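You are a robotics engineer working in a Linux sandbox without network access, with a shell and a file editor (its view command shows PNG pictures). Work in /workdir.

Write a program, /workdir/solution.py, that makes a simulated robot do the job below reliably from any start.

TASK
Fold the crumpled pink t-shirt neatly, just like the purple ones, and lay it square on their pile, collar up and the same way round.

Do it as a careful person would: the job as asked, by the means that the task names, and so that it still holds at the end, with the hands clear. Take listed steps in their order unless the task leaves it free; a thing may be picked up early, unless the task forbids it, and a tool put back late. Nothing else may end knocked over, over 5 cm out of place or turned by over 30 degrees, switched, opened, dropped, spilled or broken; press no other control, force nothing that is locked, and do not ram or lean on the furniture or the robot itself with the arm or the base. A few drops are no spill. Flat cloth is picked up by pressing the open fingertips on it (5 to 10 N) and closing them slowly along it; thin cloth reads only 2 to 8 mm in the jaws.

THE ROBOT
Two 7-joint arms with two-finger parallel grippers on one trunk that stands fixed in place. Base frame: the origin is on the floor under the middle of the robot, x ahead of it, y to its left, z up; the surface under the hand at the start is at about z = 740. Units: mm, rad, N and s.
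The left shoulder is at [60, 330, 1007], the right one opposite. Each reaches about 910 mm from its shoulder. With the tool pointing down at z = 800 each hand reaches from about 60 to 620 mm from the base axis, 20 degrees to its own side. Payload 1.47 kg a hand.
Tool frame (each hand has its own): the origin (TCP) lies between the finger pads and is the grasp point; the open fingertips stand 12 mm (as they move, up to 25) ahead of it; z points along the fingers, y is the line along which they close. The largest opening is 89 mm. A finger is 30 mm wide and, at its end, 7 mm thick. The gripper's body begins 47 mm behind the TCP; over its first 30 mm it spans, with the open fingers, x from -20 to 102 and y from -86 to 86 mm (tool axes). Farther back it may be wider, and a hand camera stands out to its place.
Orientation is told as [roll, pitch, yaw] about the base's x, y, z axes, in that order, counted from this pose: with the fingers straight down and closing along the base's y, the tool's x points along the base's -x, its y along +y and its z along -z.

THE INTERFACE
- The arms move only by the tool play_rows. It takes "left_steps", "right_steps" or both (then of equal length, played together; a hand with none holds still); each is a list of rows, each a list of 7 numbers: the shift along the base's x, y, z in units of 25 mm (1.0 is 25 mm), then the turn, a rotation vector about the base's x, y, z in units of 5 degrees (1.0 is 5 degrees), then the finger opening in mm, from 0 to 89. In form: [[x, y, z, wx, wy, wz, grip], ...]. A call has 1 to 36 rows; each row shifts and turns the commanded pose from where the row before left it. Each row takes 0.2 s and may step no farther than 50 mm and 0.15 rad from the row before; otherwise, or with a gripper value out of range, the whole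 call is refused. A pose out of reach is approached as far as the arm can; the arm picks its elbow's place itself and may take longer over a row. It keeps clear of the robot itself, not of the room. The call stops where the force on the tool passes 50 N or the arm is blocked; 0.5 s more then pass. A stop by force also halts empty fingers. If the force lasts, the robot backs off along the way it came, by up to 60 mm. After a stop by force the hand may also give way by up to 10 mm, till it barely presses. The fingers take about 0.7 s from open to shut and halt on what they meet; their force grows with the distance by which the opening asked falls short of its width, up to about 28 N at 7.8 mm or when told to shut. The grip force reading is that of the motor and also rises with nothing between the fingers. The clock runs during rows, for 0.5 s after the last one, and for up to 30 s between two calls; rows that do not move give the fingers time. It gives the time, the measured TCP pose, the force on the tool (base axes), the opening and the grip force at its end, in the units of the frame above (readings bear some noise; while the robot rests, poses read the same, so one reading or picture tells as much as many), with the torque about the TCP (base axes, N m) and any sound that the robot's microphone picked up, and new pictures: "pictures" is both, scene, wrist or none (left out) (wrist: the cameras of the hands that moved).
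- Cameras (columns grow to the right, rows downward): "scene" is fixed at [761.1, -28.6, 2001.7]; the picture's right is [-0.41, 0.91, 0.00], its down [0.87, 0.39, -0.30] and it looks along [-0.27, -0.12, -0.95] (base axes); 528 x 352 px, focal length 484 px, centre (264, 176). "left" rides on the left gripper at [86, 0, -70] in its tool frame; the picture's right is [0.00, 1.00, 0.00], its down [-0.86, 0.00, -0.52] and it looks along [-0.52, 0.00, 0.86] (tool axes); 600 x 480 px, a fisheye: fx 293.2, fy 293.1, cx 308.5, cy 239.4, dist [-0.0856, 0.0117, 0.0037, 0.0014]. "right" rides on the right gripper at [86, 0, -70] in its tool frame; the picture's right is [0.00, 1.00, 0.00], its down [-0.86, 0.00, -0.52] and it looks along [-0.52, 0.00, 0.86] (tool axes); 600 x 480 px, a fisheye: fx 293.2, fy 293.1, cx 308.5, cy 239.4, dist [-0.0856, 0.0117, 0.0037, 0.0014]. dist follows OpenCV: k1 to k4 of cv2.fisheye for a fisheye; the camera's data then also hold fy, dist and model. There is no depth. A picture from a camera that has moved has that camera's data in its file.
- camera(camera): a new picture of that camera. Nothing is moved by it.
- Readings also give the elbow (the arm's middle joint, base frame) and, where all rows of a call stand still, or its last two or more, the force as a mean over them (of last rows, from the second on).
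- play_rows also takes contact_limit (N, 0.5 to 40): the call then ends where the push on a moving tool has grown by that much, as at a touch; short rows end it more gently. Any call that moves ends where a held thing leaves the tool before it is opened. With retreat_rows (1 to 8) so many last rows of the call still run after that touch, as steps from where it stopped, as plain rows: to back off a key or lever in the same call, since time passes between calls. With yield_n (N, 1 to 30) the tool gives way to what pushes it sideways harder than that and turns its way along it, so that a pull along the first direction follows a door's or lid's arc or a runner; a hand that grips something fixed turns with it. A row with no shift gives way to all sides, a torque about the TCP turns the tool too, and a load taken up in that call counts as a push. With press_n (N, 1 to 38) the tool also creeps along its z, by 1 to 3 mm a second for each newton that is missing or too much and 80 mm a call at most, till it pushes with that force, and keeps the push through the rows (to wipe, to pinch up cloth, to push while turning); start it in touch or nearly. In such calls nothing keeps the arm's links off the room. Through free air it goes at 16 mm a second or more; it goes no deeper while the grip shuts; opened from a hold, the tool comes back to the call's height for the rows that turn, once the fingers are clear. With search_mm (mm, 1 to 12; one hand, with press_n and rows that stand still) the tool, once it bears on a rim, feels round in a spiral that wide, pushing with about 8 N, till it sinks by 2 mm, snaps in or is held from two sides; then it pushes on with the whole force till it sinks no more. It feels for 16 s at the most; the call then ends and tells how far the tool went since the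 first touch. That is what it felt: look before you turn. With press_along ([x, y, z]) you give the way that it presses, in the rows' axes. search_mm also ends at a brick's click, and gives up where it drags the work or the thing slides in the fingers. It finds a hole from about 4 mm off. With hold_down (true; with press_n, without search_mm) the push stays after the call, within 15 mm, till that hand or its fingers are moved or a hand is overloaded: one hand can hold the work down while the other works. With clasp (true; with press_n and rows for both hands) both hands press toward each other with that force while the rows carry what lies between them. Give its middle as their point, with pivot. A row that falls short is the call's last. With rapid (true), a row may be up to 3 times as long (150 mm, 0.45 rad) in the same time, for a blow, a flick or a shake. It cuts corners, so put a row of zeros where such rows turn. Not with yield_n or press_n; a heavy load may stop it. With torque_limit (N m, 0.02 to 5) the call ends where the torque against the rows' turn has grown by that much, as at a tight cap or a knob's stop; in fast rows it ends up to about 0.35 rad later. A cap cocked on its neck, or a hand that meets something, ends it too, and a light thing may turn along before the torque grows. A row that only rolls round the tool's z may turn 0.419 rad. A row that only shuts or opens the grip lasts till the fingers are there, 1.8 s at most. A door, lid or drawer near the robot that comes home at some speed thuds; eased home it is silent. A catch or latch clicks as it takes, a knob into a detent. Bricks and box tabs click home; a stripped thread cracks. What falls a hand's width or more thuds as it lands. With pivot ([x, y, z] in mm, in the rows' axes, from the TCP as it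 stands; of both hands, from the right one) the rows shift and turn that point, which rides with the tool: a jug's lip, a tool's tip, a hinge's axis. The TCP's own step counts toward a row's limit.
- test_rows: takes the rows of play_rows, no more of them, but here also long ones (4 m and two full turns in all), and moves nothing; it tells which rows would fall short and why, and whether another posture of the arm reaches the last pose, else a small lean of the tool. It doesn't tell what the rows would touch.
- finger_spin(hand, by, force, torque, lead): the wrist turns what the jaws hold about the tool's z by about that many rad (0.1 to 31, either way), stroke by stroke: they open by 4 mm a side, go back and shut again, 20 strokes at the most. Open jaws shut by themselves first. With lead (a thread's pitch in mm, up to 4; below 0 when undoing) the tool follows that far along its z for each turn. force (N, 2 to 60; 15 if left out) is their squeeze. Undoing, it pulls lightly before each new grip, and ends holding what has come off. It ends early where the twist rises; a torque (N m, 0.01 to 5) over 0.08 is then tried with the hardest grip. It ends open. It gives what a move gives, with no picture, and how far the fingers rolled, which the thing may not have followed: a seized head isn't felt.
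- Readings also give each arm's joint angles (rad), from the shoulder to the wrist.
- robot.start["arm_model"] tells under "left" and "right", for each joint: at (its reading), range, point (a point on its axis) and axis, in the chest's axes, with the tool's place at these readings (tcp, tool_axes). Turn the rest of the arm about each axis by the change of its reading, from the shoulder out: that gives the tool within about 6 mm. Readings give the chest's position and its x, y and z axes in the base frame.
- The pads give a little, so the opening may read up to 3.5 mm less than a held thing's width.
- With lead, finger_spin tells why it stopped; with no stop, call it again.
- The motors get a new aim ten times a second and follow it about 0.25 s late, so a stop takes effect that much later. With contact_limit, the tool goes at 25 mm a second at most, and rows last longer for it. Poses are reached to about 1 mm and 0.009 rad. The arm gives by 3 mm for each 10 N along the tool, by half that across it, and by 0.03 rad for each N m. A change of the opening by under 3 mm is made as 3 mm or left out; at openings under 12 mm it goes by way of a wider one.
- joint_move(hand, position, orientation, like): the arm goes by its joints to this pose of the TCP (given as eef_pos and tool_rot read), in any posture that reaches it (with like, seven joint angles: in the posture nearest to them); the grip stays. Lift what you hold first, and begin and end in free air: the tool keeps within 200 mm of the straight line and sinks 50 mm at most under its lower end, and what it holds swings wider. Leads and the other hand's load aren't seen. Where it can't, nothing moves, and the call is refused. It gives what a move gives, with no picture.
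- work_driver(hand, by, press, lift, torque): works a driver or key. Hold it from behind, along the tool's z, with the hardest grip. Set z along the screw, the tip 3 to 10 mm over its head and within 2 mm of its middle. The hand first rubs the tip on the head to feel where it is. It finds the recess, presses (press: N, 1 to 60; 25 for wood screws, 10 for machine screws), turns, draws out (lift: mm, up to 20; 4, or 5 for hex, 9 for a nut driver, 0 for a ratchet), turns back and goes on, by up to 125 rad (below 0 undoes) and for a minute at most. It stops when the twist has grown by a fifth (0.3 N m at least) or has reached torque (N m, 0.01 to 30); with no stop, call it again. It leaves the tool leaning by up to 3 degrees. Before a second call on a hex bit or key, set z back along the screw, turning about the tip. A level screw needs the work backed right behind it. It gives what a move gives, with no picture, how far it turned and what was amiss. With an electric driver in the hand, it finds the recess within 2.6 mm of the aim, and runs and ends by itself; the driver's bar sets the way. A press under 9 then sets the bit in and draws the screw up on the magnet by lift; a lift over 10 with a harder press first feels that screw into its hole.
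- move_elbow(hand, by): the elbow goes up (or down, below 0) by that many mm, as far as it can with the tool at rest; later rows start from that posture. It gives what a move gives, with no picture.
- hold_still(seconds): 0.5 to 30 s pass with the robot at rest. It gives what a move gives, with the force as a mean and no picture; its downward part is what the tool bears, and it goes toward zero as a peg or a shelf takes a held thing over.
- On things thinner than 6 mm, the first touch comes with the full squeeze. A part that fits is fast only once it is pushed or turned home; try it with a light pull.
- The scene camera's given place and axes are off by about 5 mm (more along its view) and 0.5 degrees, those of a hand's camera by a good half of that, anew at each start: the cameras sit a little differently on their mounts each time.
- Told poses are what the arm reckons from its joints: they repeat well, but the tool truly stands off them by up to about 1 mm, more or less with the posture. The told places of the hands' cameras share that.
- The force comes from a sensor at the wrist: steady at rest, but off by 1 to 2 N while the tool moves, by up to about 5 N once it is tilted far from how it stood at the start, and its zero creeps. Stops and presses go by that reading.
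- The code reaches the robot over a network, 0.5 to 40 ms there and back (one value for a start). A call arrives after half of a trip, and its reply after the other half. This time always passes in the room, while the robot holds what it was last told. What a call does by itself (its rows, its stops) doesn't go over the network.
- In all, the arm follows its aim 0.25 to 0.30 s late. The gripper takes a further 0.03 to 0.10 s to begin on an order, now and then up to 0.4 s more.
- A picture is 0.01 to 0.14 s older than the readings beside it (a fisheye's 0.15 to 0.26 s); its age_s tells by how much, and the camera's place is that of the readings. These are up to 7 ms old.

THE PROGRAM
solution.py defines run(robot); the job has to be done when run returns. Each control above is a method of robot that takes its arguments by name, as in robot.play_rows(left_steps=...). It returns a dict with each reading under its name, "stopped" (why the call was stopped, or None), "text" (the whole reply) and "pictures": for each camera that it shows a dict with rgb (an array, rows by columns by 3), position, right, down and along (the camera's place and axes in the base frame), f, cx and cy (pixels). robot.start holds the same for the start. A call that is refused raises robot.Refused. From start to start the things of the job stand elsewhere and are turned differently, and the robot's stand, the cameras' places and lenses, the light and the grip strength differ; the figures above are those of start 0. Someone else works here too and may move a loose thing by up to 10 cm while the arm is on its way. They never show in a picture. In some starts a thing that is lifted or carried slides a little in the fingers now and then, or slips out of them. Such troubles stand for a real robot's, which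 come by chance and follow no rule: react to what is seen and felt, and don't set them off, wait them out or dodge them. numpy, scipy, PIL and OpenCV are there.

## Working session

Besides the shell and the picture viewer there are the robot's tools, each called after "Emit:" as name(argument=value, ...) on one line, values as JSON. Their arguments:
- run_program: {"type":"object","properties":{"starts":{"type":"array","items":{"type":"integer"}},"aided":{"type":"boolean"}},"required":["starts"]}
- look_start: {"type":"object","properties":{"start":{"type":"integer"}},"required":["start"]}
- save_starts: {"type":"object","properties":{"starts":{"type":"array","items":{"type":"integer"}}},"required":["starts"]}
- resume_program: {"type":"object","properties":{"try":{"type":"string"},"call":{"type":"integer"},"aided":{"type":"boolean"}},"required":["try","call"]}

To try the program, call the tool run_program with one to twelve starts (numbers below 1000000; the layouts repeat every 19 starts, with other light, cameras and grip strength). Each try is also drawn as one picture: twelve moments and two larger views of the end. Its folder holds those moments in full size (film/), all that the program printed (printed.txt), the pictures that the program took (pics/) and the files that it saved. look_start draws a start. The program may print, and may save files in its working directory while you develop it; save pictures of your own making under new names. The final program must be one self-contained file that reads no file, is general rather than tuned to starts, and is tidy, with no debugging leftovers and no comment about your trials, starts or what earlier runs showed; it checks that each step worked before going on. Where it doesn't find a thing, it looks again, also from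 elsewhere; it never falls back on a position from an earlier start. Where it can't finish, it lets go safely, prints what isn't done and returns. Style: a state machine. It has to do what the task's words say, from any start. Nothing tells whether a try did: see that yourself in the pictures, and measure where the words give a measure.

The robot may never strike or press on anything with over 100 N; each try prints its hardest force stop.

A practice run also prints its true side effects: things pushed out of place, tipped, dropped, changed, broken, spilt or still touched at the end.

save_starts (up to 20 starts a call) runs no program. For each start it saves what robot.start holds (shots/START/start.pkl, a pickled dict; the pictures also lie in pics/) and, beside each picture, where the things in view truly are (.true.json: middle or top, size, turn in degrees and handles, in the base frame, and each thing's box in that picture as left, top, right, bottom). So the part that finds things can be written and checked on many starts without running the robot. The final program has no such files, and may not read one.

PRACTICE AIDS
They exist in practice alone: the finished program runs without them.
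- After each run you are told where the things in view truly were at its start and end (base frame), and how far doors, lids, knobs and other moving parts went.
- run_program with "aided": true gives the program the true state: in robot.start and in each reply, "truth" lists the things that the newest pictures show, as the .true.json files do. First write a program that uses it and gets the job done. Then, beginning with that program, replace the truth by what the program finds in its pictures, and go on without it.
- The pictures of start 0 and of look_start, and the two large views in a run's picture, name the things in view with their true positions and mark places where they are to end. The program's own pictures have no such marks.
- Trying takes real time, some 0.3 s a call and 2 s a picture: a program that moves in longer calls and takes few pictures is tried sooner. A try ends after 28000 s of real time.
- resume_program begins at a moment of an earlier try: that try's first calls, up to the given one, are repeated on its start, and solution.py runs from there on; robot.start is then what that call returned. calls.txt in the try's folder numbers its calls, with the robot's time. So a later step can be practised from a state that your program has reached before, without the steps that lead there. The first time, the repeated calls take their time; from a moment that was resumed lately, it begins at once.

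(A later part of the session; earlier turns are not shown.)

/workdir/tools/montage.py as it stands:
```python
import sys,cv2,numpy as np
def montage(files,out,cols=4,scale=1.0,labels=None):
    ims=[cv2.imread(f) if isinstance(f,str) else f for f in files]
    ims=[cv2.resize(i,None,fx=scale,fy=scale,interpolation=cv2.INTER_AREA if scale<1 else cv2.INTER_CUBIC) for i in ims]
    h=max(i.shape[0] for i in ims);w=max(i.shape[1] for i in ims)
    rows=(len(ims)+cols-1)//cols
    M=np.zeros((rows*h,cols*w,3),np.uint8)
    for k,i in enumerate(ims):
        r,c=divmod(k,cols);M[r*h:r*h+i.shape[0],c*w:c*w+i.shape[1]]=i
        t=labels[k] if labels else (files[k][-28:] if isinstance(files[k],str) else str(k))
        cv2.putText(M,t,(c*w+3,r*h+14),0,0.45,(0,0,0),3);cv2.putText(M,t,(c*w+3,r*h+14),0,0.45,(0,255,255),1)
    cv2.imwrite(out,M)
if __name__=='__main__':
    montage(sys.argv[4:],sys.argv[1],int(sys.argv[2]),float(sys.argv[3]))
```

```bash
cd /workdir; cat > dev/base.py <<'E'
import numpy as np, cv2, time, pickle
from scipy.spatial.transform import Rotation as Rot
R0=np.diag([-1.,1,-1])
HANDS=('left','right')
SHOULDER={'left':np.array([60.,330,1007]),'right':np.array([60.,-330,1007])}
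TABLE=740.
def unit(v):
    v=np.asarray(v,float);return v/(np.linalg.norm(v)+1e-12)
def dirv(deg): return np.array([np.cos(np.radians(deg)),np.sin(np.radians(deg))])
def ang(v): return float(np.degrees(np.arctan2(v[1],v[0])))
def rot_of(s):
    return (Rot.from_rotvec([s[5],-s[4],0],degrees=True)*Rot.from_euler('z',s[3],degrees=True)).as_matrix()@R0
def az(h,p): return ang(np.asarray(p[:2])-SHOULDER[h][:2])
def P(h,p,yaw=None,tilt=0.,g=None,tdir=None,n=1):
    """state x y z yaw tx ty grip"""
    a=az(h,p)
    if yaw is None: yaw=180+a
    t=tilt*dirv(a if tdir is None else tdir)
    return np.array([*p,yaw,*t,np.nan if g is None else g,n],float)
def yaw_for(h,p,close,pref=180):
    y=close-90;c=az(h,p)+pref
    return c+(y-c+90)%180-90
def project(c,P):
    P=np.asarray(P,float)-np.asarray(c['position'],float)
    x=P@np.asarray(c['right']);y=P@np.asarray(c['down']);z=P@np.asarray(c['along'])
    if c.get('model')=='fisheye':
        r=np.hypot(x,y)+1e-9;t=np.arctan2(r,z);k=c['dist']
        td=t*(1+k[0]*t**2+k[1]*t**4+k[2]*t**6+k[3]*t**8)
        return np.stack([c['cx']+c['f']*td*x/r,c['cy']+c['fy']*td*y/r],-1)
    z=np.maximum(z,1e-3)
    return np.stack([c['cx']+c['f']*x/z,c['cy']+c.get('fy',c['f'])*y/z],-1)
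RES=2.;X1=1100.;Y1=700.
GY,GX=np.meshgrid(np.arange(Y1,-700,-RES),np.arange(X1,150,-RES))
def warp(c,im,z):
    uv=project(c,np.stack([GX,GY,np.full_like(GX,z)],-1)).astype(np.float32)
    return cv2.remap(im,uv[...,0],uv[...,1],cv2.INTER_LINEAR)
def chroma(c):
    im=cv2.GaussianBlur(c['rgb'].astype(np.float32),(0,0),0.8)+2
    a=np.log(im[...,0]/im[...,1]);b=np.log(im[...,2]/im[...,1]);v=im.mean(2)
    ok=(v>np.percentile(v,55))&(im.max(2)<250)&(abs(a)<0.2)&(b>-0.3)&(b<0.1)
    return a-np.median(a[ok]),b-np.median(b[ok]),v/np.median(v[ok])
def pink(c):
    a,b,v=chroma(c)
    return ((a>0.19)&(b>0.03)&(b<a*0.9)&(v>0.13)).astype(np.float32)
def blob(c,z=746):
    m=(warp(c,pink(c),z)>0.5).astype(np.uint8)
    m=cv2.morphologyEx(m,cv2.MORPH_CLOSE,np.ones((3,3),np.uint8))
    m=cv2.morphologyEx(m,cv2.MORPH_OPEN,np.ones((3,3),np.uint8))
    n,l,st,_=cv2.connectedComponentsWithStats(m)
    return l==1+np.argmax(st[1:,4])
def pts(m): return np.c_[GX[m],GY[m]]
class Rig:
    def __init__(s,robot):
        s.robot=robot;s.r=robot.start;s.n=0
        s.grip={h:(0. if s.r[h+'_grip_width']<18 else s.r[h+'_grip_width']) for h in HANDS}
        s.yaw={h:az(h,s.pos(h))+180+np.degrees(s.r[h+'_joint angles'][6])*(1 if h=='left' else -1) for h in HANDS}
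    def pos(s,h): return np.array(s.r[h+'_eef_pos'],float)
    def state(s,h):
        R=Rot.from_euler('xyz',s.r[h+'_tool_rot']).as_matrix();z=-R[:,2]
        t=np.degrees(np.arccos(np.clip(-z[2],-1,1)))*unit(z[:2])
        Y=Rot.from_rotvec([t[1],-t[0],0],degrees=True).as_matrix().T@R
        y=ang(Y[:,0]);y=s.yaw[h]+(y-s.yaw[h]+180)%360-180
        return np.array([*s.pos(h),y,*t,min(89.,s.grip[h]),1])
    def go(s,left=None,right=None,step=48.,pictures='none',still=0,**kw):
        ways={h:w for h,w in(('left',left),('right',right)) if w is not None}
        turn=0.14
        if kw.get('rapid'): turn=0.40
        S={h:[s.state(h)] for h in ways}
        for i in range(max(map(len,ways.values()))):
            goal={}
            for h,w in ways.items():
                a=S[h][-1];b=w[i] if i<len(w) else None
                if b is None: b=np.r_[a[:7],1]
                goal[h]=np.where(np.isnan(b),a,b)
            k=1
            for h,b in goal.items():
                a=S[h][-1];d=b-a
                Rs=Rot.from_matrix([rot_of(a+d*u) for u in np.linspace(0,1,11)])
                k=max(k,b[7],np.linalg.norm(d[:3])/step,(Rs[1:]*Rs[:-1].inv()).magnitude().max()*10/turn)
            k=int(np.ceil(k))
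            for h,b in goal.items():
                a=S[h][-1];S[h]+=[a+(b-a)*(j+1)/k for j in range(k)]
        rows={}
        for h in S:
            S[h]+=[S[h][-1]]*still
            rows[h]=[[*map(float,(b[:3]-a[:3])/25),*map(float,Rot.from_matrix(rot_of(b)@rot_of(a).T).as_rotvec(degrees=True)/5),float(np.clip(b[6],0,89))] for a,b in zip(S[h],S[h][1:])]
        n=len(rows[h])
        for i in range(0,n,36):
            t=time.time();t0=s.r['t']
            s.r=s.robot.play_rows(**{h+'_steps':rows[h][i:i+36] for h in rows},pictures=pictures if i+36>=n else 'none',**kw)
            for h in rows: s.grip[h]=rows[h][i:i+36][-1][6];s.yaw[h]=S[h][min(n,i+36)][3]
            s.n+=1
            print(f"#{s.n} t={s.r['t']} rows={len(rows[h][i:i+36])} dt={s.r['t']-t0:.1f} real={time.time()-t:.0f}",s.r['stopped'] or '',*[f"{h[0].upper()} {np.round(s.state(h)[:6]).astype(int).tolist()} z{s.pos(h)[2]} F{s.r[h+'_contact_force']} w{s.r[h+'_grip_width']}" for h in rows],flush=True)
            for l in s.r['text'].split('\n'):
                if not any(l.startswith(k) for k in('t:','left_','right_','chest','left joints','right joints','pictures','truth')): print('    !',l[:250])
            if s.r['stopped']: break
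        for t in s.r.get('truth') or []:
            if 'pink' in t['name'] and pictures!='none': print('    T',np.array(t['own_corners']).astype(int).tolist(),'neck',t['neck'],'open',t['lies_open'],'top',t['top_z'])
        return s.r
    def rel(s,h,d=(0,0,0),g=None,n=1):
        a=s.state(h);a[:3]+=d;a[7]=n;a[6]=np.nan if g is None else g
        return a
def G(g,n=1): return np.array([np.nan]*6+[g,n])
def XYZ(p,g=None,n=1): return np.array([*p,np.nan,np.nan,np.nan,np.nan if g is None else g,n],float)
def truth(r): return [t for t in r['truth'] if 'pink' in t['name']][0]
E
cat > dev/e2.py <<'E'
def pinch(g,h,xy,close,op,mode):
    yaw=yaw_for(h,xy,close)
    g.go(**{h:[P(h,(*xy,850),yaw,g=op),P(h,(*xy,775),yaw)]})
    if mode==0:
        g.go(**{h:[G(op,3)]},press_n=7,pictures='wrist')
        g.go(**{h:[G(0)]},press_n=7,pictures='wrist')
    else:
        g.go(**{h:[G(op,3)]},press_n=7,pictures='wrist')
        g.go(**{h:[g.rel(h,(0.5,0,0),0,5),G(0)]},press_n=7,pictures='wrist')
def run(robot):
    g=Rig(robot)
    var={450:0,382:1,389:2}[int(robot.start['left_eef_pos'][0])]
    c=np.array(truth(robot.start)['centre'])
    g.go(left=[XYZ((450,200,1100)),P('left',(560,260,1120),180,20,tdir=0)],right=[XYZ((480,-230,1080)),P('right',(c[0],c[1],950),g=50)],pictures='both',still=2)
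    g.go(right=[XYZ((c[0],c[1],810)),G(0)])
    g.go(right=[XYZ((c[0],c[1],1050)),P('right',(480,0,1120),tilt=10),XYZ((480,-60,980)),XYZ((480,-150,880)),XYZ((480,-330,800))],left=[None,P('left',(500,360,1120),180,20,tdir=0),None,None,P('left',(560,150,1120),180,20,tdir=0)],pictures='both',still=2)
    p=pts(blob(g.r['pictures']['left']));d=np.linalg.norm(p-g.pos('right')[:2],axis=1)
    tip=p[np.argmax(d)];u=unit(tip-p[np.linalg.norm(p-tip,axis=1)<60].mean(0));print('tip',tip,u)
    if var==0: pinch(g,'left',tip-22*u,ang(u)+90,60,0)
    if var==1: pinch(g,'left',tip-12*u,ang(u),50,1)
    if var==2: pinch(g,'left',tip-22*u,ang(u)+90,40,1)
    g.go(right=[G(60),g.rel('right',(0,0,200)),P('right',(450,-330,1050),180,30,tdir=60,g=89)],left=[None,g.rel('left',(0,0,200)),P('left',(480,0,1340),tilt=50)],pictures='both',still=2)
    g.go(left=[XYZ((480,-100,1250)),P('left',(480,60,1000),tilt=20),P('left',(480,200,880),tilt=10),P('left',(480,380,800))],right=[None,None,None,P('right',(560,-120,1120),180,20,tdir=0)],pictures='both',still=2)
    p=pts(blob(g.r['pictures']['right']));d=np.linalg.norm(p-g.pos('left')[:2],axis=1)
    tip=p[np.argmax(d)];u=unit(tip-p[np.linalg.norm(p-tip,axis=1)<60].mean(0));print('tip',tip,u)
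    if var==0: pinch(g,'right',tip-22*u,ang(u)+90,60,0)
    if var==1: pinch(g,'right',tip-12*u,ang(u),50,1)
    if var==2: pinch(g,'right',tip-22*u,ang(u)+90,40,1)
    L=np.linalg.norm(g.pos('left')-g.pos('right'))
    g.go(left=[XYZ((480,L/2,1050))],right=[XYZ((480,-L/2,1050))],pictures='both',still=2)
E
cat dev/base.py dev/e2.py > solution.py; python3 -c "import solution"
```

```text
(no output)
```

Emit:
run_program(starts=[0,1,2], aided=true)

```text
start 0: the program ran to its end; ended at 35 s after 12 calls; force stops 0; side effects: bling tee is still touched; picture: runs/004_start0/film.png
truly, at the start (base frame, mm): pink t-shirt middle [659.0, -185.0, 772.0], its own corners (two of the hem, then the upper outer ends) [[641.0, -232.0, 741.0], [646.0, -167.0, 741.0], [645.0, -100.0, 741.0], [695.0, -251.0, 741.0]], the middle of its top edge [658.0, -142.0, 779.0], 19% lying open
truly, at the end (base frame, mm): pink t-shirt middle [480.0, 105.0, 841.0], its own corners (two of the hem, then the upper outer ends) [[424.0, 128.0, 742.0], [470.0, -5.0, 750.0], [478.0, 20.0, 741.0], [489.0, 212.0, 1038.0]], the middle of its top edge [462.0, 69.0, 879.0], 17% lying open
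, [572, -137, 754]] neck [452.0, -295.0, 778.0] open 0.23 top 815.0
#7 t=24.5 rows=19 dt=1.8 real=17 stopped in row 5 (right hand): the arm was blocked (forearm on something outside); the commanded pose is now the measured one L [559, -159, 825, 73, -1, 0] z824.6 F[-1.7, 0.1, -5.7] w4.8 R [479, -328, 872, 218, 7, 6] z871.5 F[-0.4, 0.1, 0.1] w60.0
    ! the right forearm leant on something, up to 35 N
    ! hardest press of base, trunk or arm so far: 31 N
    ! stops so far: 1
    ! stopped in row 5 (right hand): the arm was blocked (forearm on something outside); the commanded pose is now the measured one
    T [[420, -176, 742], [409, -164, 761], [430, -214, 789], [568, -134, 814]] neck [453.0, -284.0, 776.0] open 0.23 top 835.0
#8 t=27.3 rows=33 dt=2.8 real=20  L [519, -127, 1068, 73, 0, 0] z1068.5 F[-0.1, -0.2, -0.4] w4.4 R [479, -328, 871, 218, 7, 6] z871.3 F[-0.7, 0.1, 0.3] w88.8
    ! left hand out of reach, approached as far as the arm can: row 6 (row 6: the arm is stretched; short by 22.0 mm and 0.0 rad)
    ! the right forearm leant on something, up to 25 N
    ! hardest press of base, trunk or arm so far: 31 N
    ! stops so far: 1
    T [[458, -109, 759], [448, -201, 747], [470, -190, 757], [527, -102, 1057]] neck [483.0, -187.0, 880.0] open 0.13 top 1074.0
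tip [334.  22.] [-0.77969865  0.62615495]
#9 t=30.3 rows=12 dt=3.0 real=16  R [352, 8, 776, 141, 0, 0] z776.1 F[-0.2, 0.1, 0.5] w60.0
    ! the right forearm leant on something, up to 20 N
    ! hardest press of base, trunk or arm so far: 31 N
    ! stops so far: 1
#10 t=31.4 rows=3 dt=1.1 real=6  R [351, 7, 767, 141, 0, 0] z766.6 F[-0.3, 0.1, 0.0] w60.0
    ! hardest press of base, trunk or arm so far: 31 N
    ! stops so far: 1
    T [[531, -83, 763], [424, -95, 748], [459, -107, 741], [528, -103, 1056]] neck [439.0, -124.0, 891.0] open 0.14 top 1074.0
#11 t=32.6 rows=1 dt=1.2 real=6  R [351, 7, 764, 141, 0, 0] z764.5 F[-0.4, 0.2, 0.1] w0.0
    ! hardest press of base, trunk or arm so far: 31 N
    ! stops so far: 1
    T [[530, -82, 763], [424, -95, 748], [459, -107, 741], [528, -103, 1056]] neck [439.0, -124.0, 891.0] open 0.14 top 1074.0
#12 t=35.4 rows=10 dt=2.8 real=17  L [480, 187, 1050, 73, 0, 0] z1049.8 F[-0.1, 0.0, -0.3] w4.4 R [480, -186, 1051, 141, 0, 0] z1050.7 F[-0.5, 0.1, 0.2] w0.0
    ! hardest press of base, trunk or arm so far: 31 N
    ! stops so far: 1
    T [[424, 128, 742], [470, -5, 750], [478, 20, 741], [489, 212, 1038]] neck [461.0, 69.0, 879.0] open 0.17 top 1056.0

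start 1: the program ran to its end; ended at 41 s after 12 calls; force stops 0; side effects: bling tee is still touched; picture: runs/004_start1/film.png
truly, at the start (base frame, mm): pink t-shirt middle [657.0, -220.0, 772.0], its own corners (two of the hem, then the upper outer ends) [[644.0, -269.0, 741.0], [642.0, -203.0, 741.0], [635.0, -136.0, 741.0], [699.0, -283.0, 741.0]], the middle of its top edge [651.0, -177.0, 779.0], 18% lying open
truly, at the end (base frame, mm): pink t-shirt middle [513.0, 127.0, 829.0], its own corners (two of the hem, then the upper outer ends) [[485.0, 213.0, 1014.0], [466.0, 205.0, 1033.0], [514.0, 64.0, 751.0], [603.0, 68.0, 741.0]], the middle of its top edge [476.0, -19.0, 758.0], 23% lying open
43], [519, -110, 779]] neck [415.0, -296.0, 752.0] open 0.25 top 808.0
#7 t=27.6 rows=17 dt=1.8 real=15 stopped in row 5 (right hand): the arm was blocked (forearm on something outside); the commanded pose is now the measured one L [482, -79, 830, 185, -1, 0] z829.6 F[-2.3, 2.6, -4.2] w3.2 R [480, -329, 870, 219, 8, 6] z870.2 F[0.0, -0.5, 0.0] w60.5
    ! the right forearm leant on something, up to 45 N
    ! hardest press of base, trunk or arm so far: 34 N
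    ! stops so far: 1
    ! stopped in row 5 (right hand): the arm was blocked (forearm on something outside); the commanded pose is now the measured one
    T [[487, -68, 795], [468, -80, 813], [406, -220, 742], [503, -92, 811]] neck [415.0, -282.0, 755.0] open 0.27 top 822.0
#8 t=30.6 rows=29 dt=3.0 real=18  L [481, -99, 1142, 185, 0, 0] z1141.6 F[-0.2, 0.1, -0.3] w3.2 R [480, -328, 870, 219, 8, 6] z869.9 F[-0.1, 0.2, 0.1] w89.0
    ! left hand out of reach, approached as far as the arm can: row 7 (row 7: the arm is stretched; short by 21.0 mm and 0.0 rad)
    ! the right forearm leant on something, up to 21 N
    ! hardest press of base, trunk or arm so far: 34 N
    ! stops so far: 1
    T [[487, -88, 1104], [467, -99, 1123], [487, -95, 801], [537, -22, 764]] neck [505.0, -179.0, 750.0] open 0.16 top 1132.0
tip [354.  14.] [-0.75816364  0.65206433]
#9 t=33.2 rows=10 dt=2.6 real=11  R [363, 6, 775, 229, 0, 0] z774.7 F[0.2, 0.1, 0.0] w49.9
    ! the right forearm leant on something, up to 32 N
    ! hardest press of base, trunk or arm so far: 34 N
    ! stops so far: 1
#10 t=34.4 rows=3 dt=1.2 real=6  R [363, 5, 766, 229, 0, 0] z765.9 F[0.0, 0.2, 0.1] w49.9
    ! hardest press of base, trunk or arm so far: 34 N
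    ! stops so far: 1
    T [[486, -92, 1104], [468, -100, 1123], [504, -95, 799], [579, -54, 764]] neck [449.0, -125.0, 749.0] open 0.12 top 1132.0
#11 t=37.4 rows=6 dt=3.0 real=13  R [364, 5, 764, 229, 0, 0] z764.2 F[-1.6, -0.7, 7.6] w0.0
    ! hardest press of base, trunk or arm so far: 34 N
    ! stops so far: 1
    T [[486, -92, 1104], [468, -100, 1123], [505, -96, 799], [582, -55, 764]] neck [449.0, -125.0, 749.0] open 0.12 top 1132.0
#12 t=41.0 rows=10 dt=3.6 real=18  L [480, 206, 1051, 185, 0, 0] z1051.0 F[0.0, -0.2, -0.4] w3.2 R [479, -205, 1047, 229, 0, 0] z1047.2 F[-0.1, -0.1, 0.1] w0.0
    ! hardest press of base, trunk or arm so far: 34 N
    ! stops so far: 1
    T [[485, 213, 1014], [466, 205, 1032], [514, 64, 751], [603, 68, 741]] neck [476.0, -19.0, 758.0] open 0.23 top 1042.0

start 2: the program ran to its end; ended at 49 s after 12 calls; force stops 0; side effects: bling tee is still touched; picture: runs/004_start2/film.png
truly, at the start (base frame, mm): pink t-shirt middle [669.0, -165.0, 773.0], its own corners (two of the hem, then the upper outer ends) [[655.0, -212.0, 741.0], [655.0, -147.0, 741.0], [647.0, -80.0, 741.0], [711.0, -227.0, 741.0]], the middle of its top edge [664.0, -121.0, 779.0], 19% lying open
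truly, at the end (base frame, mm): pink t-shirt middle [492.0, 33.0, 923.0], its own corners (two of the hem, then the upper outer ends) [[509.0, 167.0, 742.0], [445.0, -47.0, 742.0], [478.0, -204.0, 1023.0], [474.0, 187.0, 1023.0]], the middle of its top edge [468.0, 43.0, 944.0], 21% lying open
6, 764], [416, -227, 775], [535, -155, 741]] neck [417.0, -285.0, 766.0] open 0.24 top 804.0
#6 t=23.8 rows=6 dt=3.2 real=28  L [537, -166, 767, 84, 0, 0] z767.3 F[-0.5, 0.1, 7.5] w6.0
    T [[441, -176, 742], [440, -166, 764], [416, -226, 775], [538, -159, 742]] neck [419.0, -283.0, 768.0] open 0.23 top 803.0
#7 t=28.0 rows=18 dt=4.2 real=32 stopped in row 11 (right hand): the arm was blocked (forearm on something outside); the commanded pose is now the measured one L [516, -106, 1094, 104, 14, -11] z1093.9 F[0.1, 0.1, -0.3] w5.7 R [469, -329, 1013, 206, 10, 12] z1012.9 F[-0.5, -0.3, 0.0] w74.1
    ! the right forearm leant on something, up to 69 N
    ! hardest press of base, trunk or arm so far: 63 N
    ! stops so far: 1
    ! stopped in row 11 (right hand): the arm was blocked (forearm on something outside); the commanded pose is now the measured one
    T [[515, -107, 793], [544, -155, 752], [587, -155, 741], [521, -103, 1067]] neck [456.0, -136.0, 925.0] open 0.12 top 1092.0
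#8 t=34.0 rows=23 dt=6.0 real=39  L [479, 381, 798, 187, 0, 0] z798.3 F[-0.1, 0.0, 0.1] w4.8 R [560, -119, 1120, 180, 20, 0] z1119.5 F[0.0, 0.0, -0.5] w88.8
    ! hardest press of base, trunk or arm so far: 63 N
    ! stops so far: 1
    T [[515, 148, 757], [489, 54, 742], [521, -2, 743], [472, 380, 772]] neck [447.0, 233.0, 743.0] open 0.33 top 792.0
tip [532. -12.] [ 0.04969014 -0.99876468]
#9 t=37.6 rows=14 dt=3.6 real=21  R [531, 9, 774, 273, 0, 0] z773.8 F[-0.2, 0.2, 0.1] w40.5
    ! hardest press of base, trunk or arm so far: 63 N
    ! stops so far: 1
#10 t=38.7 rows=3 dt=1.1 real=9  R [531, 10, 767, 273, 0, 0] z766.9 F[-0.1, 0.2, 1.9] w40.5
    ! hardest press of base, trunk or arm so far: 63 N
    ! stops so far: 1
    T [[515, 147, 757], [489, 54, 742], [523, -3, 741], [472, 380, 772]] neck [446.0, 233.0, 743.0] open 0.33 top 792.0
#11 t=46.2 rows=6 dt=7.5 real=46  R [533, 10, 767, 273, 0, 0] z767.2 F[0.3, 0.6, 7.5] w5.7
    ! hardest press of base, trunk or arm so far: 63 N
    ! stops so far: 1
    T [[515, 147, 757], [493, 54, 742], [532, -6, 745], [472, 380, 772]] neck [444.0, 230.0, 745.0] open 0.32 top 792.0
#12 t=48.8 rows=10 dt=2.6 real=15  L [480, 188, 1050, 187, 0, 0] z1049.9 F[0.1, -0.2, -0.4] w4.8 R [479, -189, 1045, 273, 0, 0] z1045.3 F[0.3, 0.3, -0.4] w5.7
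    ! hardest press of base, trunk or arm so far: 63 N
    ! stops so far: 1
    T [[509, 167, 742], [445, -47, 742], [478, -204, 1023], [474, 187, 1023]] neck [468.0, 43.0, 944.0] open 0.21 top 1044.0
```

```bash
cd /workdir; ls runs; for d in $(ls -d runs/* | tail -3); do echo $d; cat $d/printed.txt; done
```

```text
002_start1
003_start3
004_start0
004_start1
004_start2
runs/004_start0
#1 t=6.6 rows=30 dt=6.6 real=11  L [560, 260, 1120, 180, 20, 0] z1119.8 F[-0.3, 0.0, -0.3] w88.8 R [660, -185, 950, 194, 0, 0] z950.0 F[-0.1, -0.1, -0.1] w50.0
    T [[641, -232, 741], [646, -167, 741], [645, -100, 741], [695, -251, 741]] neck [658.0, -142.0, 779.0] open 0.19 top 851.0
#2 t=9.3 rows=4 dt=2.7 real=18  R [659, -186, 810, 194, 0, 0] z810.1 F[-0.3, 0.2, 0.2] w6.8
#3 t=14.9 rows=25 dt=5.6 real=51  L [560, 149, 1121, 180, 20, 0] z1120.7 F[-0.4, -0.1, 0.0] w88.8 R [480, -330, 800, 218, 8, 6] z800.0 F[-0.5, 0.4, 0.3] w6.8
    T [[435, -180, 742], [429, -167, 762], [436, -222, 790], [567, -144, 748]] neck [452.0, -294.0, 778.0] open 0.24 top 816.0
tip [ 570. -140.] [0.2911077  0.95669029]
#4 t=19.2 rows=16 dt=4.3 real=36  L [563, -160, 775, 73, 0, 0] z774.8 F[-0.1, 0.2, 0.4] w58.8
#5 t=20.4 rows=3 dt=1.2 real=9  L [563, -161, 766, 73, 0, 0] z765.5 F[-0.3, 0.0, 0.3] w58.8
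    T [[436, -181, 742], [430, -168, 762], [437, -223, 789], [569, -145, 745]] neck [452.0, -295.0, 778.0] open 0.24 top 816.0
#6 t=22.7 rows=1 dt=2.3 real=19  L [564, -162, 766, 73, 0, 0] z766.3 F[-1.1, 0.0, 7.2] w4.8
    T [[436, -181, 742], [430, -168, 762], [437, -223, 789], [572, -137, 754]] neck [452.0, -295.0, 778.0] open 0.23 top 815.0
#7 t=24.5 rows=19 dt=1.8 real=17 stopped in row 5 (right hand): the arm was blocked (forearm on something outside); the commanded pose is now the measured one L [559, -159, 825, 73, -1, 0] z824.6 F[-1.7, 0.1, -5.7] w4.8 R [479, -328, 872, 218, 7, 6] z871.5 F[-0.4, 0.1, 0.1] w60.0
    ! the right forearm leant on something, up to 35 N
    ! hardest press of base, trunk or arm so far: 31 N
    ! stops so far: 1
    ! stopped in row 5 (right hand): the arm was blocked (forearm on something outside); the commanded pose is now the measured one
    T [[420, -176, 742], [409, -164, 761], [430, -214, 789], [568, -134, 814]] neck [453.0, -284.0, 776.0] open 0.23 top 835.0
#8 t=27.3 rows=33 dt=2.8 real=20  L [519, -127, 1068, 73, 0, 0] z1068.5 F[-0.1, -0.2, -0.4] w4.4 R [479, -328, 871, 218, 7, 6] z871.3 F[-0.7, 0.1, 0.3] w88.8
    ! left hand out of reach, approached as far as the arm can: row 6 (row 6: the arm is stretched; short by 22.0 mm and 0.0 rad)
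    ! the right forearm leant on something, up to 25 N
    ! hardest press of base, trunk or arm so far: 31 N
    ! stops so far: 1
    T [[458, -109, 759], [448, -201, 747], [470, -190, 757], [527, -102, 1057]] neck [483.0, -187.0, 880.0] open 0.13 top 1074.0
tip [334.  22.] [-0.77969865  0.62615495]
#9 t=30.3 rows=12 dt=3.0 real=16  R [352, 8, 776, 141, 0, 0] z776.1 F[-0.2, 0.1, 0.5] w60.0
    ! the right forearm leant on something, up to 20 N
    ! hardest press of base, trunk or arm so far: 31 N
    ! stops so far: 1
#10 t=31.4 rows=3 dt=1.1 real=6  R [351, 7, 767, 141, 0, 0] z766.6 F[-0.3, 0.1, 0.0] w60.0
    ! hardest press of base, trunk or arm so far: 31 N
    ! stops so far: 1
    T [[531, -83, 763], [424, -95, 748], [459, -107, 741], [528, -103, 1056]] neck [439.0, -124.0, 891.0] open 0.14 top 1074.0
#11 t=32.6 rows=1 dt=1.2 real=6  R [351, 7, 764, 141, 0, 0] z764.5 F[-0.4, 0.2, 0.1] w0.0
    ! hardest press of base, trunk or arm so far: 31 N
    ! stops so far: 1
    T [[530, -82, 763], [424, -95, 748], [459, -107, 741], [528, -103, 1056]] neck [439.0, -124.0, 891.0] open 0.14 top 1074.0
#12 t=35.4 rows=10 dt=2.8 real=17  L [480, 187, 1050, 73, 0, 0] z1049.8 F[-0.1, 0.0, -0.3] w4.4 R [480, -186, 1051, 141, 0, 0] z1050.7 F[-0.5, 0.1, 0.2] w0.0
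    ! hardest press of base, trunk or arm so far: 31 N
    ! stops so far: 1
    T [[424, 128, 742], [470, -5, 750], [478, 20, 741], [489, 212, 1038]] neck [461.0, 69.0, 879.0] open 0.17 top 1056.0
runs/004_start1
#1 t=6.6 rows=30 dt=6.6 real=10  L [560, 260, 1119, 180, 20, 0] z1119.0 F[-0.2, -0.3, 0.1] w89.0 R [658, -220, 950, 190, 0, 0] z950.0 F[0.1, -0.1, 0.1] w49.9
    T [[644, -269, 741], [642, -203, 741], [635, -136, 741], [699, -283, 741]] neck [651.0, -177.0, 779.0] open 0.18 top 851.0
#2 t=13.2 rows=4 dt=6.6 real=47  R [657, -220, 811, 190, 0, 0] z810.8 F[-0.1, 0.0, 0.2] w6.7
#3 t=19.0 rows=26 dt=5.8 real=48  L [560, 150, 1120, 180, 20, 0] z1120.2 F[-0.5, 0.1, 0.1] w89.0 R [480, -330, 799, 218, 8, 6] z799.4 F[0.0, 0.3, 0.2] w6.7
    T [[493, -110, 742], [469, -90, 747], [426, -234, 744], [526, -115, 785]] neck [415.0, -296.0, 752.0] open 0.25 top 811.0
tip [484. -72.] [-0.08695782  0.99621199]
#4 t=21.6 rows=10 dt=2.6 real=19  L [485, -84, 775, 185, 0, 0] z775.4 F[-0.1, -0.1, 0.2] w49.9
#5 t=22.8 rows=3 dt=1.2 real=9  L [486, -85, 768, 185, 0, 0] z767.6 F[-0.7, 0.1, 4.1] w50.6
    T [[495, -110, 741], [472, -89, 749], [426, -234, 743], [527, -115, 782]] neck [415.0, -296.0, 752.0] open 0.25 top 811.0
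#6 t=25.8 rows=6 dt=3.0 real=26  L [487, -87, 769, 185, 0, -1] z769.3 F[0.0, -1.2, 6.5] w3.5
    T [[494, -91, 740], [472, -87, 750], [426, -234, 743], [519, -110, 779]] neck [415.0, -296.0, 752.0] open 0.25 top 808.0
#7 t=27.6 rows=17 dt=1.8 real=15 stopped in row 5 (right hand): the arm was blocked (forearm on something outside); the commanded pose is now the measured one L [482, -79, 830, 185, -1, 0] z829.6 F[-2.3, 2.6, -4.2] w3.2 R [480, -329, 870, 219, 8, 6] z870.2 F[0.0, -0.5, 0.0] w60.5
    ! the right forearm leant on something, up to 45 N
    ! hardest press of base, trunk or arm so far: 34 N
    ! stops so far: 1
    ! stopped in row 5 (right hand): the arm was blocked (forearm on something outside); the commanded pose is now the measured one
    T [[487, -68, 795], [468, -80, 813], [406, -220, 742], [503, -92, 811]] neck [415.0, -282.0, 755.0] open 0.27 top 822.0
#8 t=30.6 rows=29 dt=3.0 real=18  L [481, -99, 1142, 185, 0, 0] z1141.6 F[-0.2, 0.1, -0.3] w3.2 R [480, -328, 870, 219, 8, 6] z869.9 F[-0.1, 0.2, 0.1] w89.0
    ! left hand out of reach, approached as far as the arm can: row 7 (row 7: the arm is stretched; short by 21.0 mm and 0.0 rad)
    ! the right forearm leant on something, up to 21 N
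    ! hardest press of base, trunk or arm so far: 34 N
    ! stops so far: 1
    T [[487, -88, 1104], [467, -99, 1123], [487, -95, 801], [537, -22, 764]] neck [505.0, -179.0, 750.0] open 0.16 top 1132.0
tip [354.  14.] [-0.75816364  0.65206433]
#9 t=33.2 rows=10 dt=2.6 real=11  R [363, 6, 775, 229, 0, 0] z774.7 F[0.2, 0.1, 0.0] w49.9
    ! the right forearm leant on something, up to 32 N
    ! hardest press of base, trunk or arm so far: 34 N
    ! stops so far: 1
#10 t=34.4 rows=3 dt=1.2 real=6  R [363, 5, 766, 229, 0, 0] z765.9 F[0.0, 0.2, 0.1] w49.9
    ! hardest press of base, trunk or arm so far: 34 N
    ! stops so far: 1
    T [[486, -92, 1104], [468, -100, 1123], [504, -95, 799], [579, -54, 764]] neck [449.0, -125.0, 749.0] open 0.12 top 1132.0
#11 t=37.4 rows=6 dt=3.0 real=13  R [364, 5, 764, 229, 0, 0] z764.2 F[-1.6, -0.7, 7.6] w0.0
    ! hardest press of base, trunk or arm so far: 34 N
    ! stops so far: 1
    T [[486, -92, 1104], [468, -100, 1123], [505, -96, 799], [582, -55, 764]] neck [449.0, -125.0, 749.0] open 0.12 top 1132.0
#12 t=41.0 rows=10 dt=3.6 real=18  L [480, 206, 1051, 185, 0, 0] z1051.0 F[0.0, -0.2, -0.4] w3.2 R [479, -205, 1047, 229, 0, 0] z1047.2 F[-0.1, -0.1, 0.1] w0.0
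    ! hardest press of base, trunk or arm so far: 34 N
    ! stops so far: 1
    T [[485, 213, 1014], [466, 205, 1032], [514, 64, 751], [603, 68, 741]] neck [476.0, -19.0, 758.0] open 0.23 top 1042.0
runs/004_start2
#1 t=6.8 rows=31 dt=6.8 real=10  L [560, 260, 1120, 180, 20, 0] z1120.4 F[0.2, 0.1, 0.1] w88.8 R [670, -165, 950, 195, 0, 0] z950.1 F[0.1, -0.1, -0.1] w50.4
    T [[655, -212, 741], [655, -147, 741], [647, -80, 741], [711, -227, 741]] neck [664.0, -121.0, 779.0] open 0.19 top 851.0
#2 t=9.5 rows=4 dt=2.7 real=17  R [669, -165, 811, 195, 0, 0] z810.9 F[0.3, 0.0, 0.2] w8.1
#3 t=15.1 rows=25 dt=5.6 real=49  L [560, 149, 1120, 180, 20, 0] z1119.6 F[0.2, 0.2, 0.2] w88.8 R [480, -330, 800, 218, 8, 6] z799.7 F[0.0, 0.1, 0.2] w7.5
    T [[441, -176, 742], [439, -167, 765], [416, -229, 777], [535, -154, 741]] neck [417.0, -286.0, 766.0] open 0.24 top 808.0
tip [ 538. -142.] [0.11086405 0.99383558]
#4 t=19.5 rows=15 dt=4.4 real=34  L [536, -164, 777, 84, 0, 0] z777.3 F[0.2, 0.1, -0.2] w39.6
#5 t=20.6 rows=3 dt=1.1 real=10  L [536, -164, 768, 84, 0, 0] z767.9 F[-0.2, 0.2, 1.2] w39.6
    T [[441, -176, 742], [439, -166, 764], [416, -227, 775], [535, -155, 741]] neck [417.0, -285.0, 766.0] open 0.24 top 804.0
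#6 t=23.8 rows=6 dt=3.2 real=28  L [537, -166, 767, 84, 0, 0] z767.3 F[-0.5, 0.1, 7.5] w6.0
    T [[441, -176, 742], [440, -166, 764], [416, -226, 775], [538, -159, 742]] neck [419.0, -283.0, 768.0] open 0.23 top 803.0
#7 t=28.0 rows=18 dt=4.2 real=32 stopped in row 11 (right hand): the arm was blocked (forearm on something outside); the commanded pose is now the measured one L [516, -106, 1094, 104, 14, -11] z1093.9 F[0.1, 0.1, -0.3] w5.7 R [469, -329, 1013, 206, 10, 12] z1012.9 F[-0.5, -0.3, 0.0] w74.1
    ! the right forearm leant on something, up to 69 N
    ! hardest press of base, trunk or arm so far: 63 N
    ! stops so far: 1
    ! stopped in row 11 (right hand): the arm was blocked (forearm on something outside); the commanded pose is now the measured one
    T [[515, -107, 793], [544, -155, 752], [587, -155, 741], [521, -103, 1067]] neck [456.0, -136.0, 925.0] open 0.12 top 1092.0
#8 t=34.0 rows=23 dt=6.0 real=39  L [479, 381, 798, 187, 0, 0] z798.3 F[-0.1, 0.0, 0.1] w4.8 R [560, -119, 1120, 180, 20, 0] z1119.5 F[0.0, 0.0, -0.5] w88.8
    ! hardest press of base, trunk or arm so far: 63 N
    ! stops so far: 1
    T [[515, 148, 757], [489, 54, 742], [521, -2, 743], [472, 380, 772]] neck [447.0, 233.0, 743.0] open 0.33 top 792.0
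tip [532. -12.] [ 0.04969014 -0.99876468]
#9 t=37.6 rows=14 dt=3.6 real=21  R [531, 9, 774, 273, 0, 0] z773.8 F[-0.2, 0.2, 0.1] w40.5
    ! hardest press of base, trunk or arm so far: 63 N
    ! stops so far: 1
#10 t=38.7 rows=3 dt=1.1 real=9  R [531, 10, 767, 273, 0, 0] z766.9 F[-0.1, 0.2, 1.9] w40.5
    ! hardest press of base, trunk or arm so far: 63 N
    ! stops so far: 1
    T [[515, 147, 757], [489, 54, 742], [523, -3, 741], [472, 380, 772]] neck [446.0, 233.0, 743.0] open 0.33 top 792.0
#11 t=46.2 rows=6 dt=7.5 real=46  R [533, 10, 767, 273, 0, 0] z767.2 F[0.3, 0.6, 7.5] w5.7
    ! hardest press of base, trunk or arm so far: 63 N
    ! stops so far: 1
    T [[515, 147, 757], [493, 54, 742], [532, -6, 745], [472, 380, 772]] neck [444.0, 230.0, 745.0] open 0.32 top 792.0
#12 t=48.8 rows=10 dt=2.6 real=15  L [480, 188, 1050, 187, 0, 0] z1049.9 F[0.1, -0.2, -0.4] w4.8 R [479, -189, 1045, 273, 0, 0] z1045.3 F[0.3, 0.3, -0.4] w5.7
    ! hardest press of base, trunk or arm so far: 63 N
    ! stops so far: 1
    T [[509, 167, 742], [445, -47, 742], [478, -204, 1023], [474, 187, 1023]] neck [468.0, 43.0, 944.0] open 0.21 top 1044.0
```

```bash
cd /workdir; ls runs/004_start2/pics/*.png | xargs -n1 basename | tr '\n' ' '; P=runs/004_start2/pics; python3 tools/montage.py view/m.png 3 1.0 $(ls $P/*_left.png | sed -n '3p;4p;5p') $(ls $P/*_right.png | sed -n '5p;6p;7p') $(ls $P/*_scene.png | sed -n '3p;4p;5p')
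```

```text
000_left.png 000_right.png 000_scene.png 001_left.png 001_right.png 001_scene.png 003_left.png 003_right.png 003_scene.png 005_left.png 007_left.png 008_left.png 008_right.png 008_scene.png 009_left.png 009_right.png 009_scene.png 011_right.png 012_right.png 014_left.png 014_right.png 014_scene.png 
```

View /workdir/view/m.png

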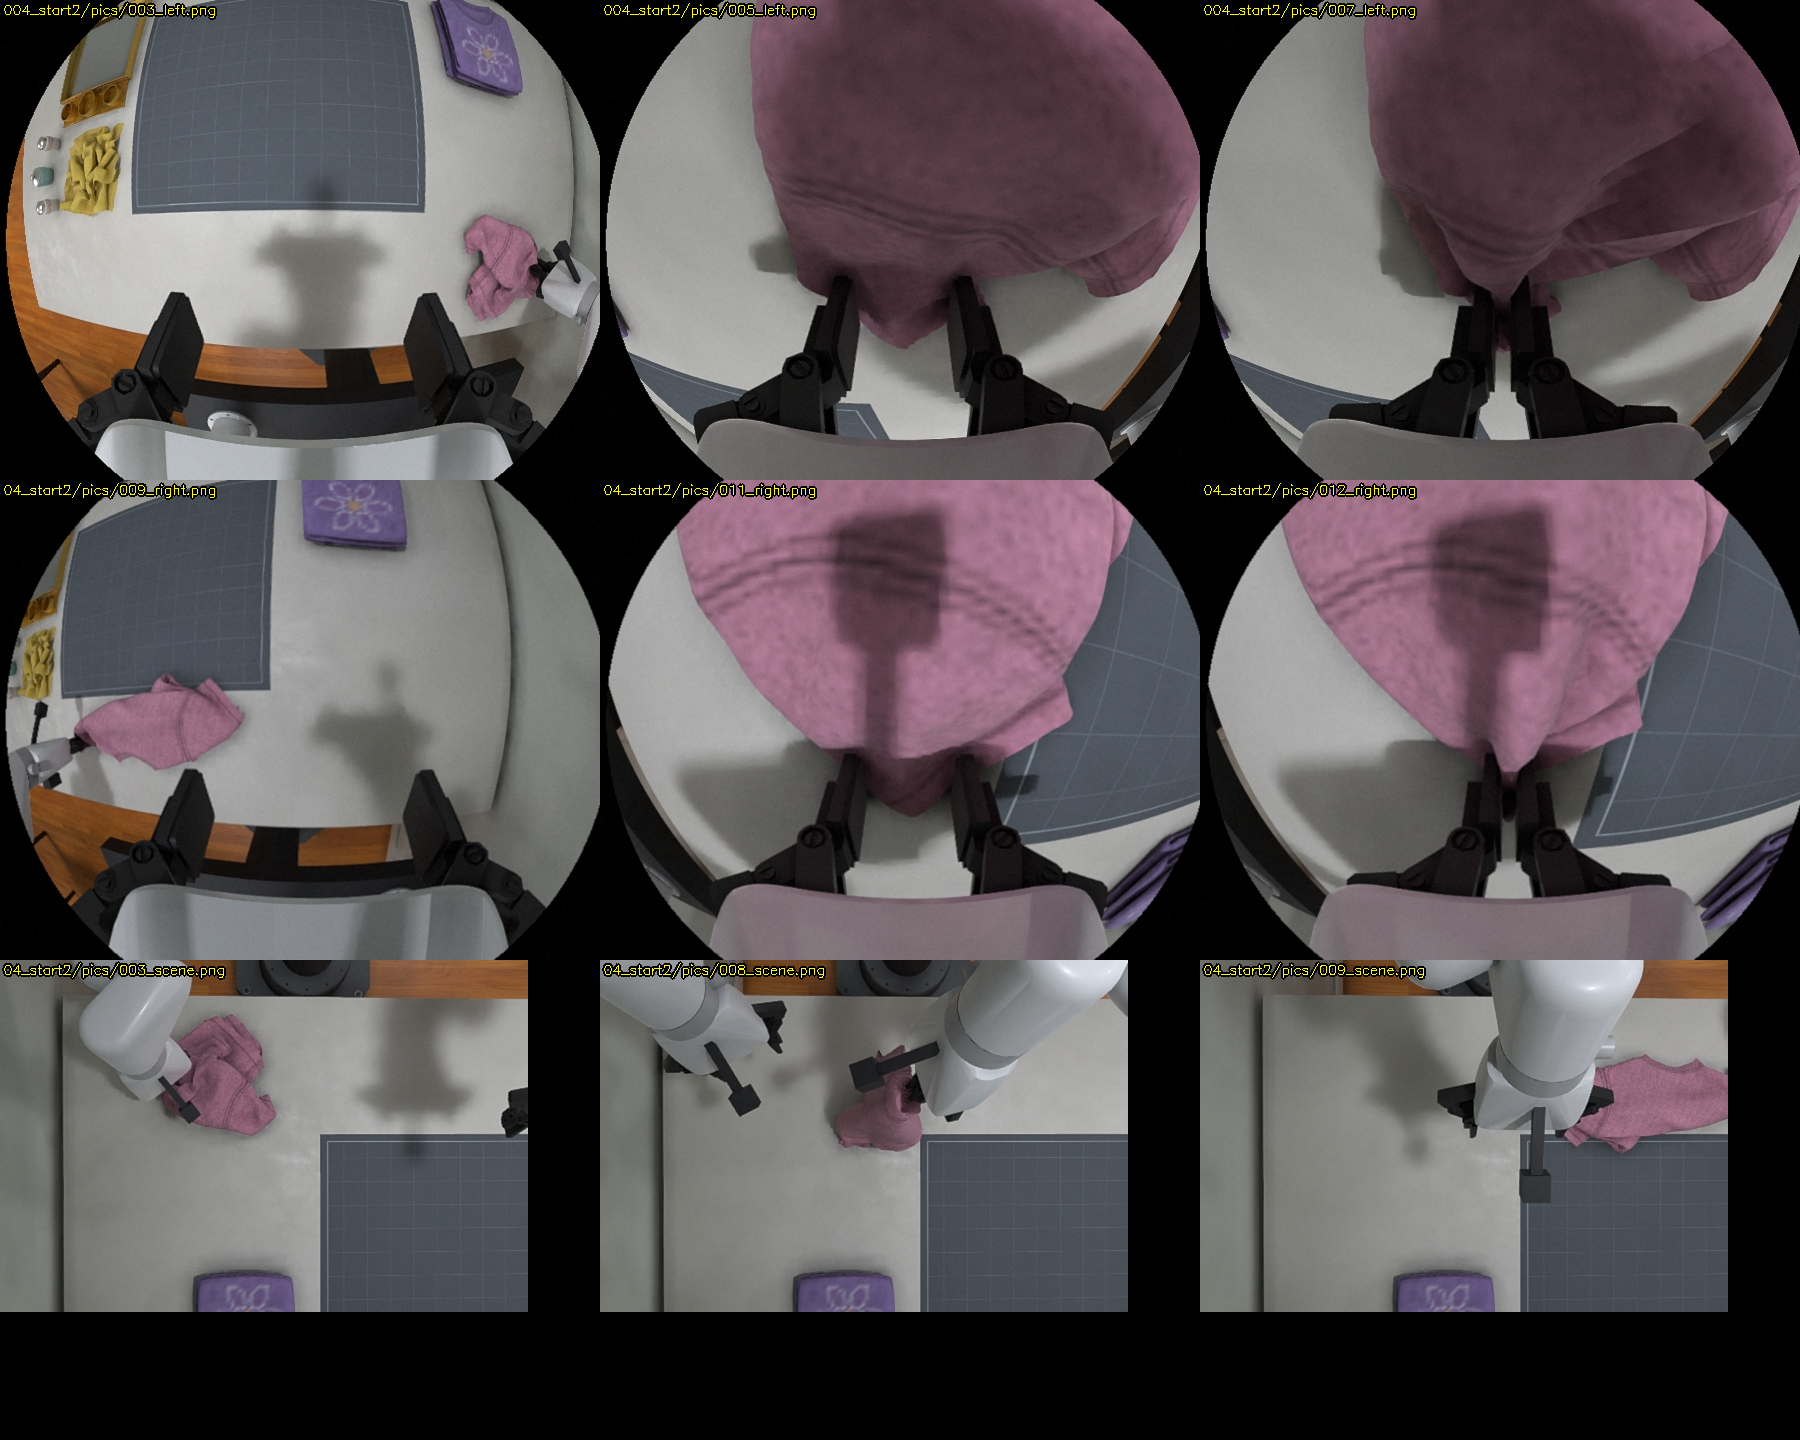

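```bash
cd /workdir; python3 - <<'E'
s=open('dev/base.py').read()
s=s.replace("R0=np.diag","_LOG=[]\ndef print(*a,**k):\n    _LOG.append(' '.join(map(str,a)));open('log.txt','w').write('\\n'.join(_LOG)+'\\n')\nR0=np.diag",1)
s=s.replace("w{s.r[h+'_grip_width']}\"","w{s.r[h+'_grip_width']} e{np.round(s.r[h+'_elbow']).astype(int).tolist()}\"")
s=s.replace("'pictures','truth')","'pictures','truth','hardest','stops so','stopped in')")
open('dev/base.py','w').write(s)
E
cat > dev/e3.py <<'E'
def run(robot):
    g=Rig(robot)
    g.go(left=[P('left',(600,190,1200),187,35,tdir=0)],right=[P('right',(600,-190,1200),273,35,tdir=0)],pictures='both')
    for y in (196,202):
        g.go(left=[XYZ((600,y,1200))],right=[XYZ((600,-y,1200))],still=2)
    g.go(left=[P('left',(700,196,1180),187,35,tdir=0),P('left',(620,196,1030),187,20,tdir=0),P('left',(480,196,870),187,0),XYZ((310,196,775))],
         right=[P('right',(700,-196,1180),273,35,tdir=0),P('right',(620,-196,1030),273,20,tdir=0),P('right',(480,-196,870),273,0),XYZ((310,-196,775))],pictures='both')
    g.go(left=[g.rel('left',(0,0,1),40,3),g.rel('left',(0,0,100),60),P('left',(600,130,1120),180,20,89,tdir=0)],right=[g.rel('right',(0,0,1),40,3),g.rel('right',(0,0,100),60),P('right',(600,-130,1120),180,20,89,tdir=0)],pictures='both',still=2)
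    g.go(left=[P('left',(500,330,1120),180,20,89,tdir=0)],right=[P('right',(540,0,1000),180,20,89,tdir=0)],pictures='both',still=2)
    g.go(right=[P('right',(380,0,900),180,20,89,tdir=0)],pictures='wrist',still=2)
E
cat dev/base.py dev/e3.py > solution.py; python3 -c "import solution"
```

```text
(no output)
```

Emit:
resume_program(try="runs/004_start2", call=12, aided=true)

```text
start 2: the program ran to its end; ended at 65 s after 7 calls; force stops 0; side effects: none; picture: runs/005_start2/film.png
truly, at the start (base frame, mm): pink t-shirt middle [669.0, -165.0, 773.0], its own corners (two of the hem, then the upper outer ends) [[655.0, -212.0, 741.0], [655.0, -147.0, 741.0], [647.0, -80.0, 741.0], [711.0, -227.0, 741.0]], the middle of its top edge [664.0, -121.0, 779.0], 19% lying open
truly, at the end (base frame, mm): pink t-shirt middle [417.0, 28.0, 747.0], its own corners (two of the hem, then the upper outer ends) [[616.0, 182.0, 752.0], [620.0, -125.0, 742.0], [307.0, -198.0, 711.0], [304.0, 197.0, 741.0]], the middle of its top edge [371.0, 29.0, 741.0], 71% lying open
```

```bash
cd /workdir; d=$(ls -d runs/* | tail -1); echo $d; ls $d $d/pics | grep -v json | tr '\n' ' '; cat $d/log.txt
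```

```text
runs/005_start2
runs/005_start2: calls.txt film film.png log.txt pics printed.txt solution.py  runs/005_start2/pics: 019_left.png 019_right.png 019_scene.png 020_left.png 020_right.png 020_scene.png 023_left.png 023_right.png 023_scene.png 024_left.png 024_right.png 024_scene.png 025_left.png 025_right.png 025_scene.png 026_right.png #1 t=50.4 rows=5 dt=1.6 real=13  L [600, 189, 1200, 187, 35, 0] z1199.8 F[0.5, -0.3, -0.3] w4.8 e[69, 315, 1304] R [600, -190, 1201, 273, 35, 0] z1200.8 F[0.4, 0.6, -1.3] w5.7 e[85, -359, 1302]
    T [[674, 198, 909], [633, -93, 869], [613, -205, 1181], [610, 188, 1174]] neck [610.0, 44.0, 1104.0] open 0.17 top 1209.0
#2 t=51.5 rows=3 dt=1.1 real=8  L [599, 196, 1199, 187, 35, 0] z1199.4 F[0.4, -0.4, -0.2] w4.8 e[66, 316, 1304] R [600, -196, 1200, 273, 35, 0] z1199.6 F[0.0, 0.9, -1.2] w5.7 e[84, -363, 1302]
#3 t=52.6 rows=3 dt=1.1 real=7  L [601, 202, 1200, 187, 35, 0] z1200.4 F[0.2, -0.9, -0.3] w4.8 e[66, 316, 1304] R [600, -201, 1200, 273, 35, 0] z1199.5 F[0.1, 1.4, -1.3] w5.7 e[83, -365, 1302]
#4 t=56.6 rows=17 dt=4.0 real=28  L [310, 196, 775, 187, 0, 0] z775.4 F[0.1, -0.3, 0.8] w4.8 e[49, 312, 1304] R [310, -196, 776, 273, 0, 0] z775.5 F[0.1, 0.6, -0.2] w5.7 e[76, -365, 1302]
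    T [[616, 182, 752], [620, -125, 742], [308, -212, 754], [303, 195, 748]] neck [372.0, 30.0, 741.0] open 0.7 top 776.0
#5 t=59.8 rows=20 dt=3.2 real=14 stopped in row 7 (right hand): the arm was blocked (forearm on something outside); the commanded pose is now the measured one L [309, 196, 846, 187, 0, 0] z845.8 F[0.1, -0.1, 0.1] w62.1 e[-36, 325, 1289] R [310, -197, 845, 273, 0, 0] z844.9 F[0.0, 0.3, 0.0] w62.4 e[19, -422, 1287]
    ! the right forearm leant on something, up to 29 N
    T [[616, 182, 752], [620, -125, 742], [307, -198, 711], [304, 197, 741]] neck [371.0, 29.0, 741.0] open 0.71 top 779.0
#6 t=63.2 rows=14 dt=3.4 real=5  L [500, 330, 1120, 180, 20, 0] z1120.3 F[0.1, 0.0, 0.0] w88.8 e[-6, 325, 1297] R [541, 0, 1000, 180, 20, 0] z999.6 F[0.0, 0.1, -0.6] w88.8 e[123, -248, 1286]
    T [[616, 182, 752], [620, -125, 742], [307, -198, 711], [304, 197, 741]] neck [371.0, 29.0, 741.0] open 0.71 top 779.0
#7 t=65.0 rows=6 dt=1.8 real=2  R [379, 0, 900, 180, 20, 0] z900.1 F[0.1, 0.2, -0.6] w88.8 e[91, -313, 1303]
    T [[616, 182, 752], [620, -125, 742], [307, -198, 711], [304, 197, 741]] neck [371.0, 29.0, 741.0] open 0.71 top 779.0
```

```bash
cd /workdir; P=runs/005_start2/pics; python3 tools/montage.py view/m.png 3 1.0 $P/020_scene.png $P/023_scene.png $P/024_scene.png $P/025_left.png $P/025_right.png $P/026_right.png
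```

```text
(no output)
```

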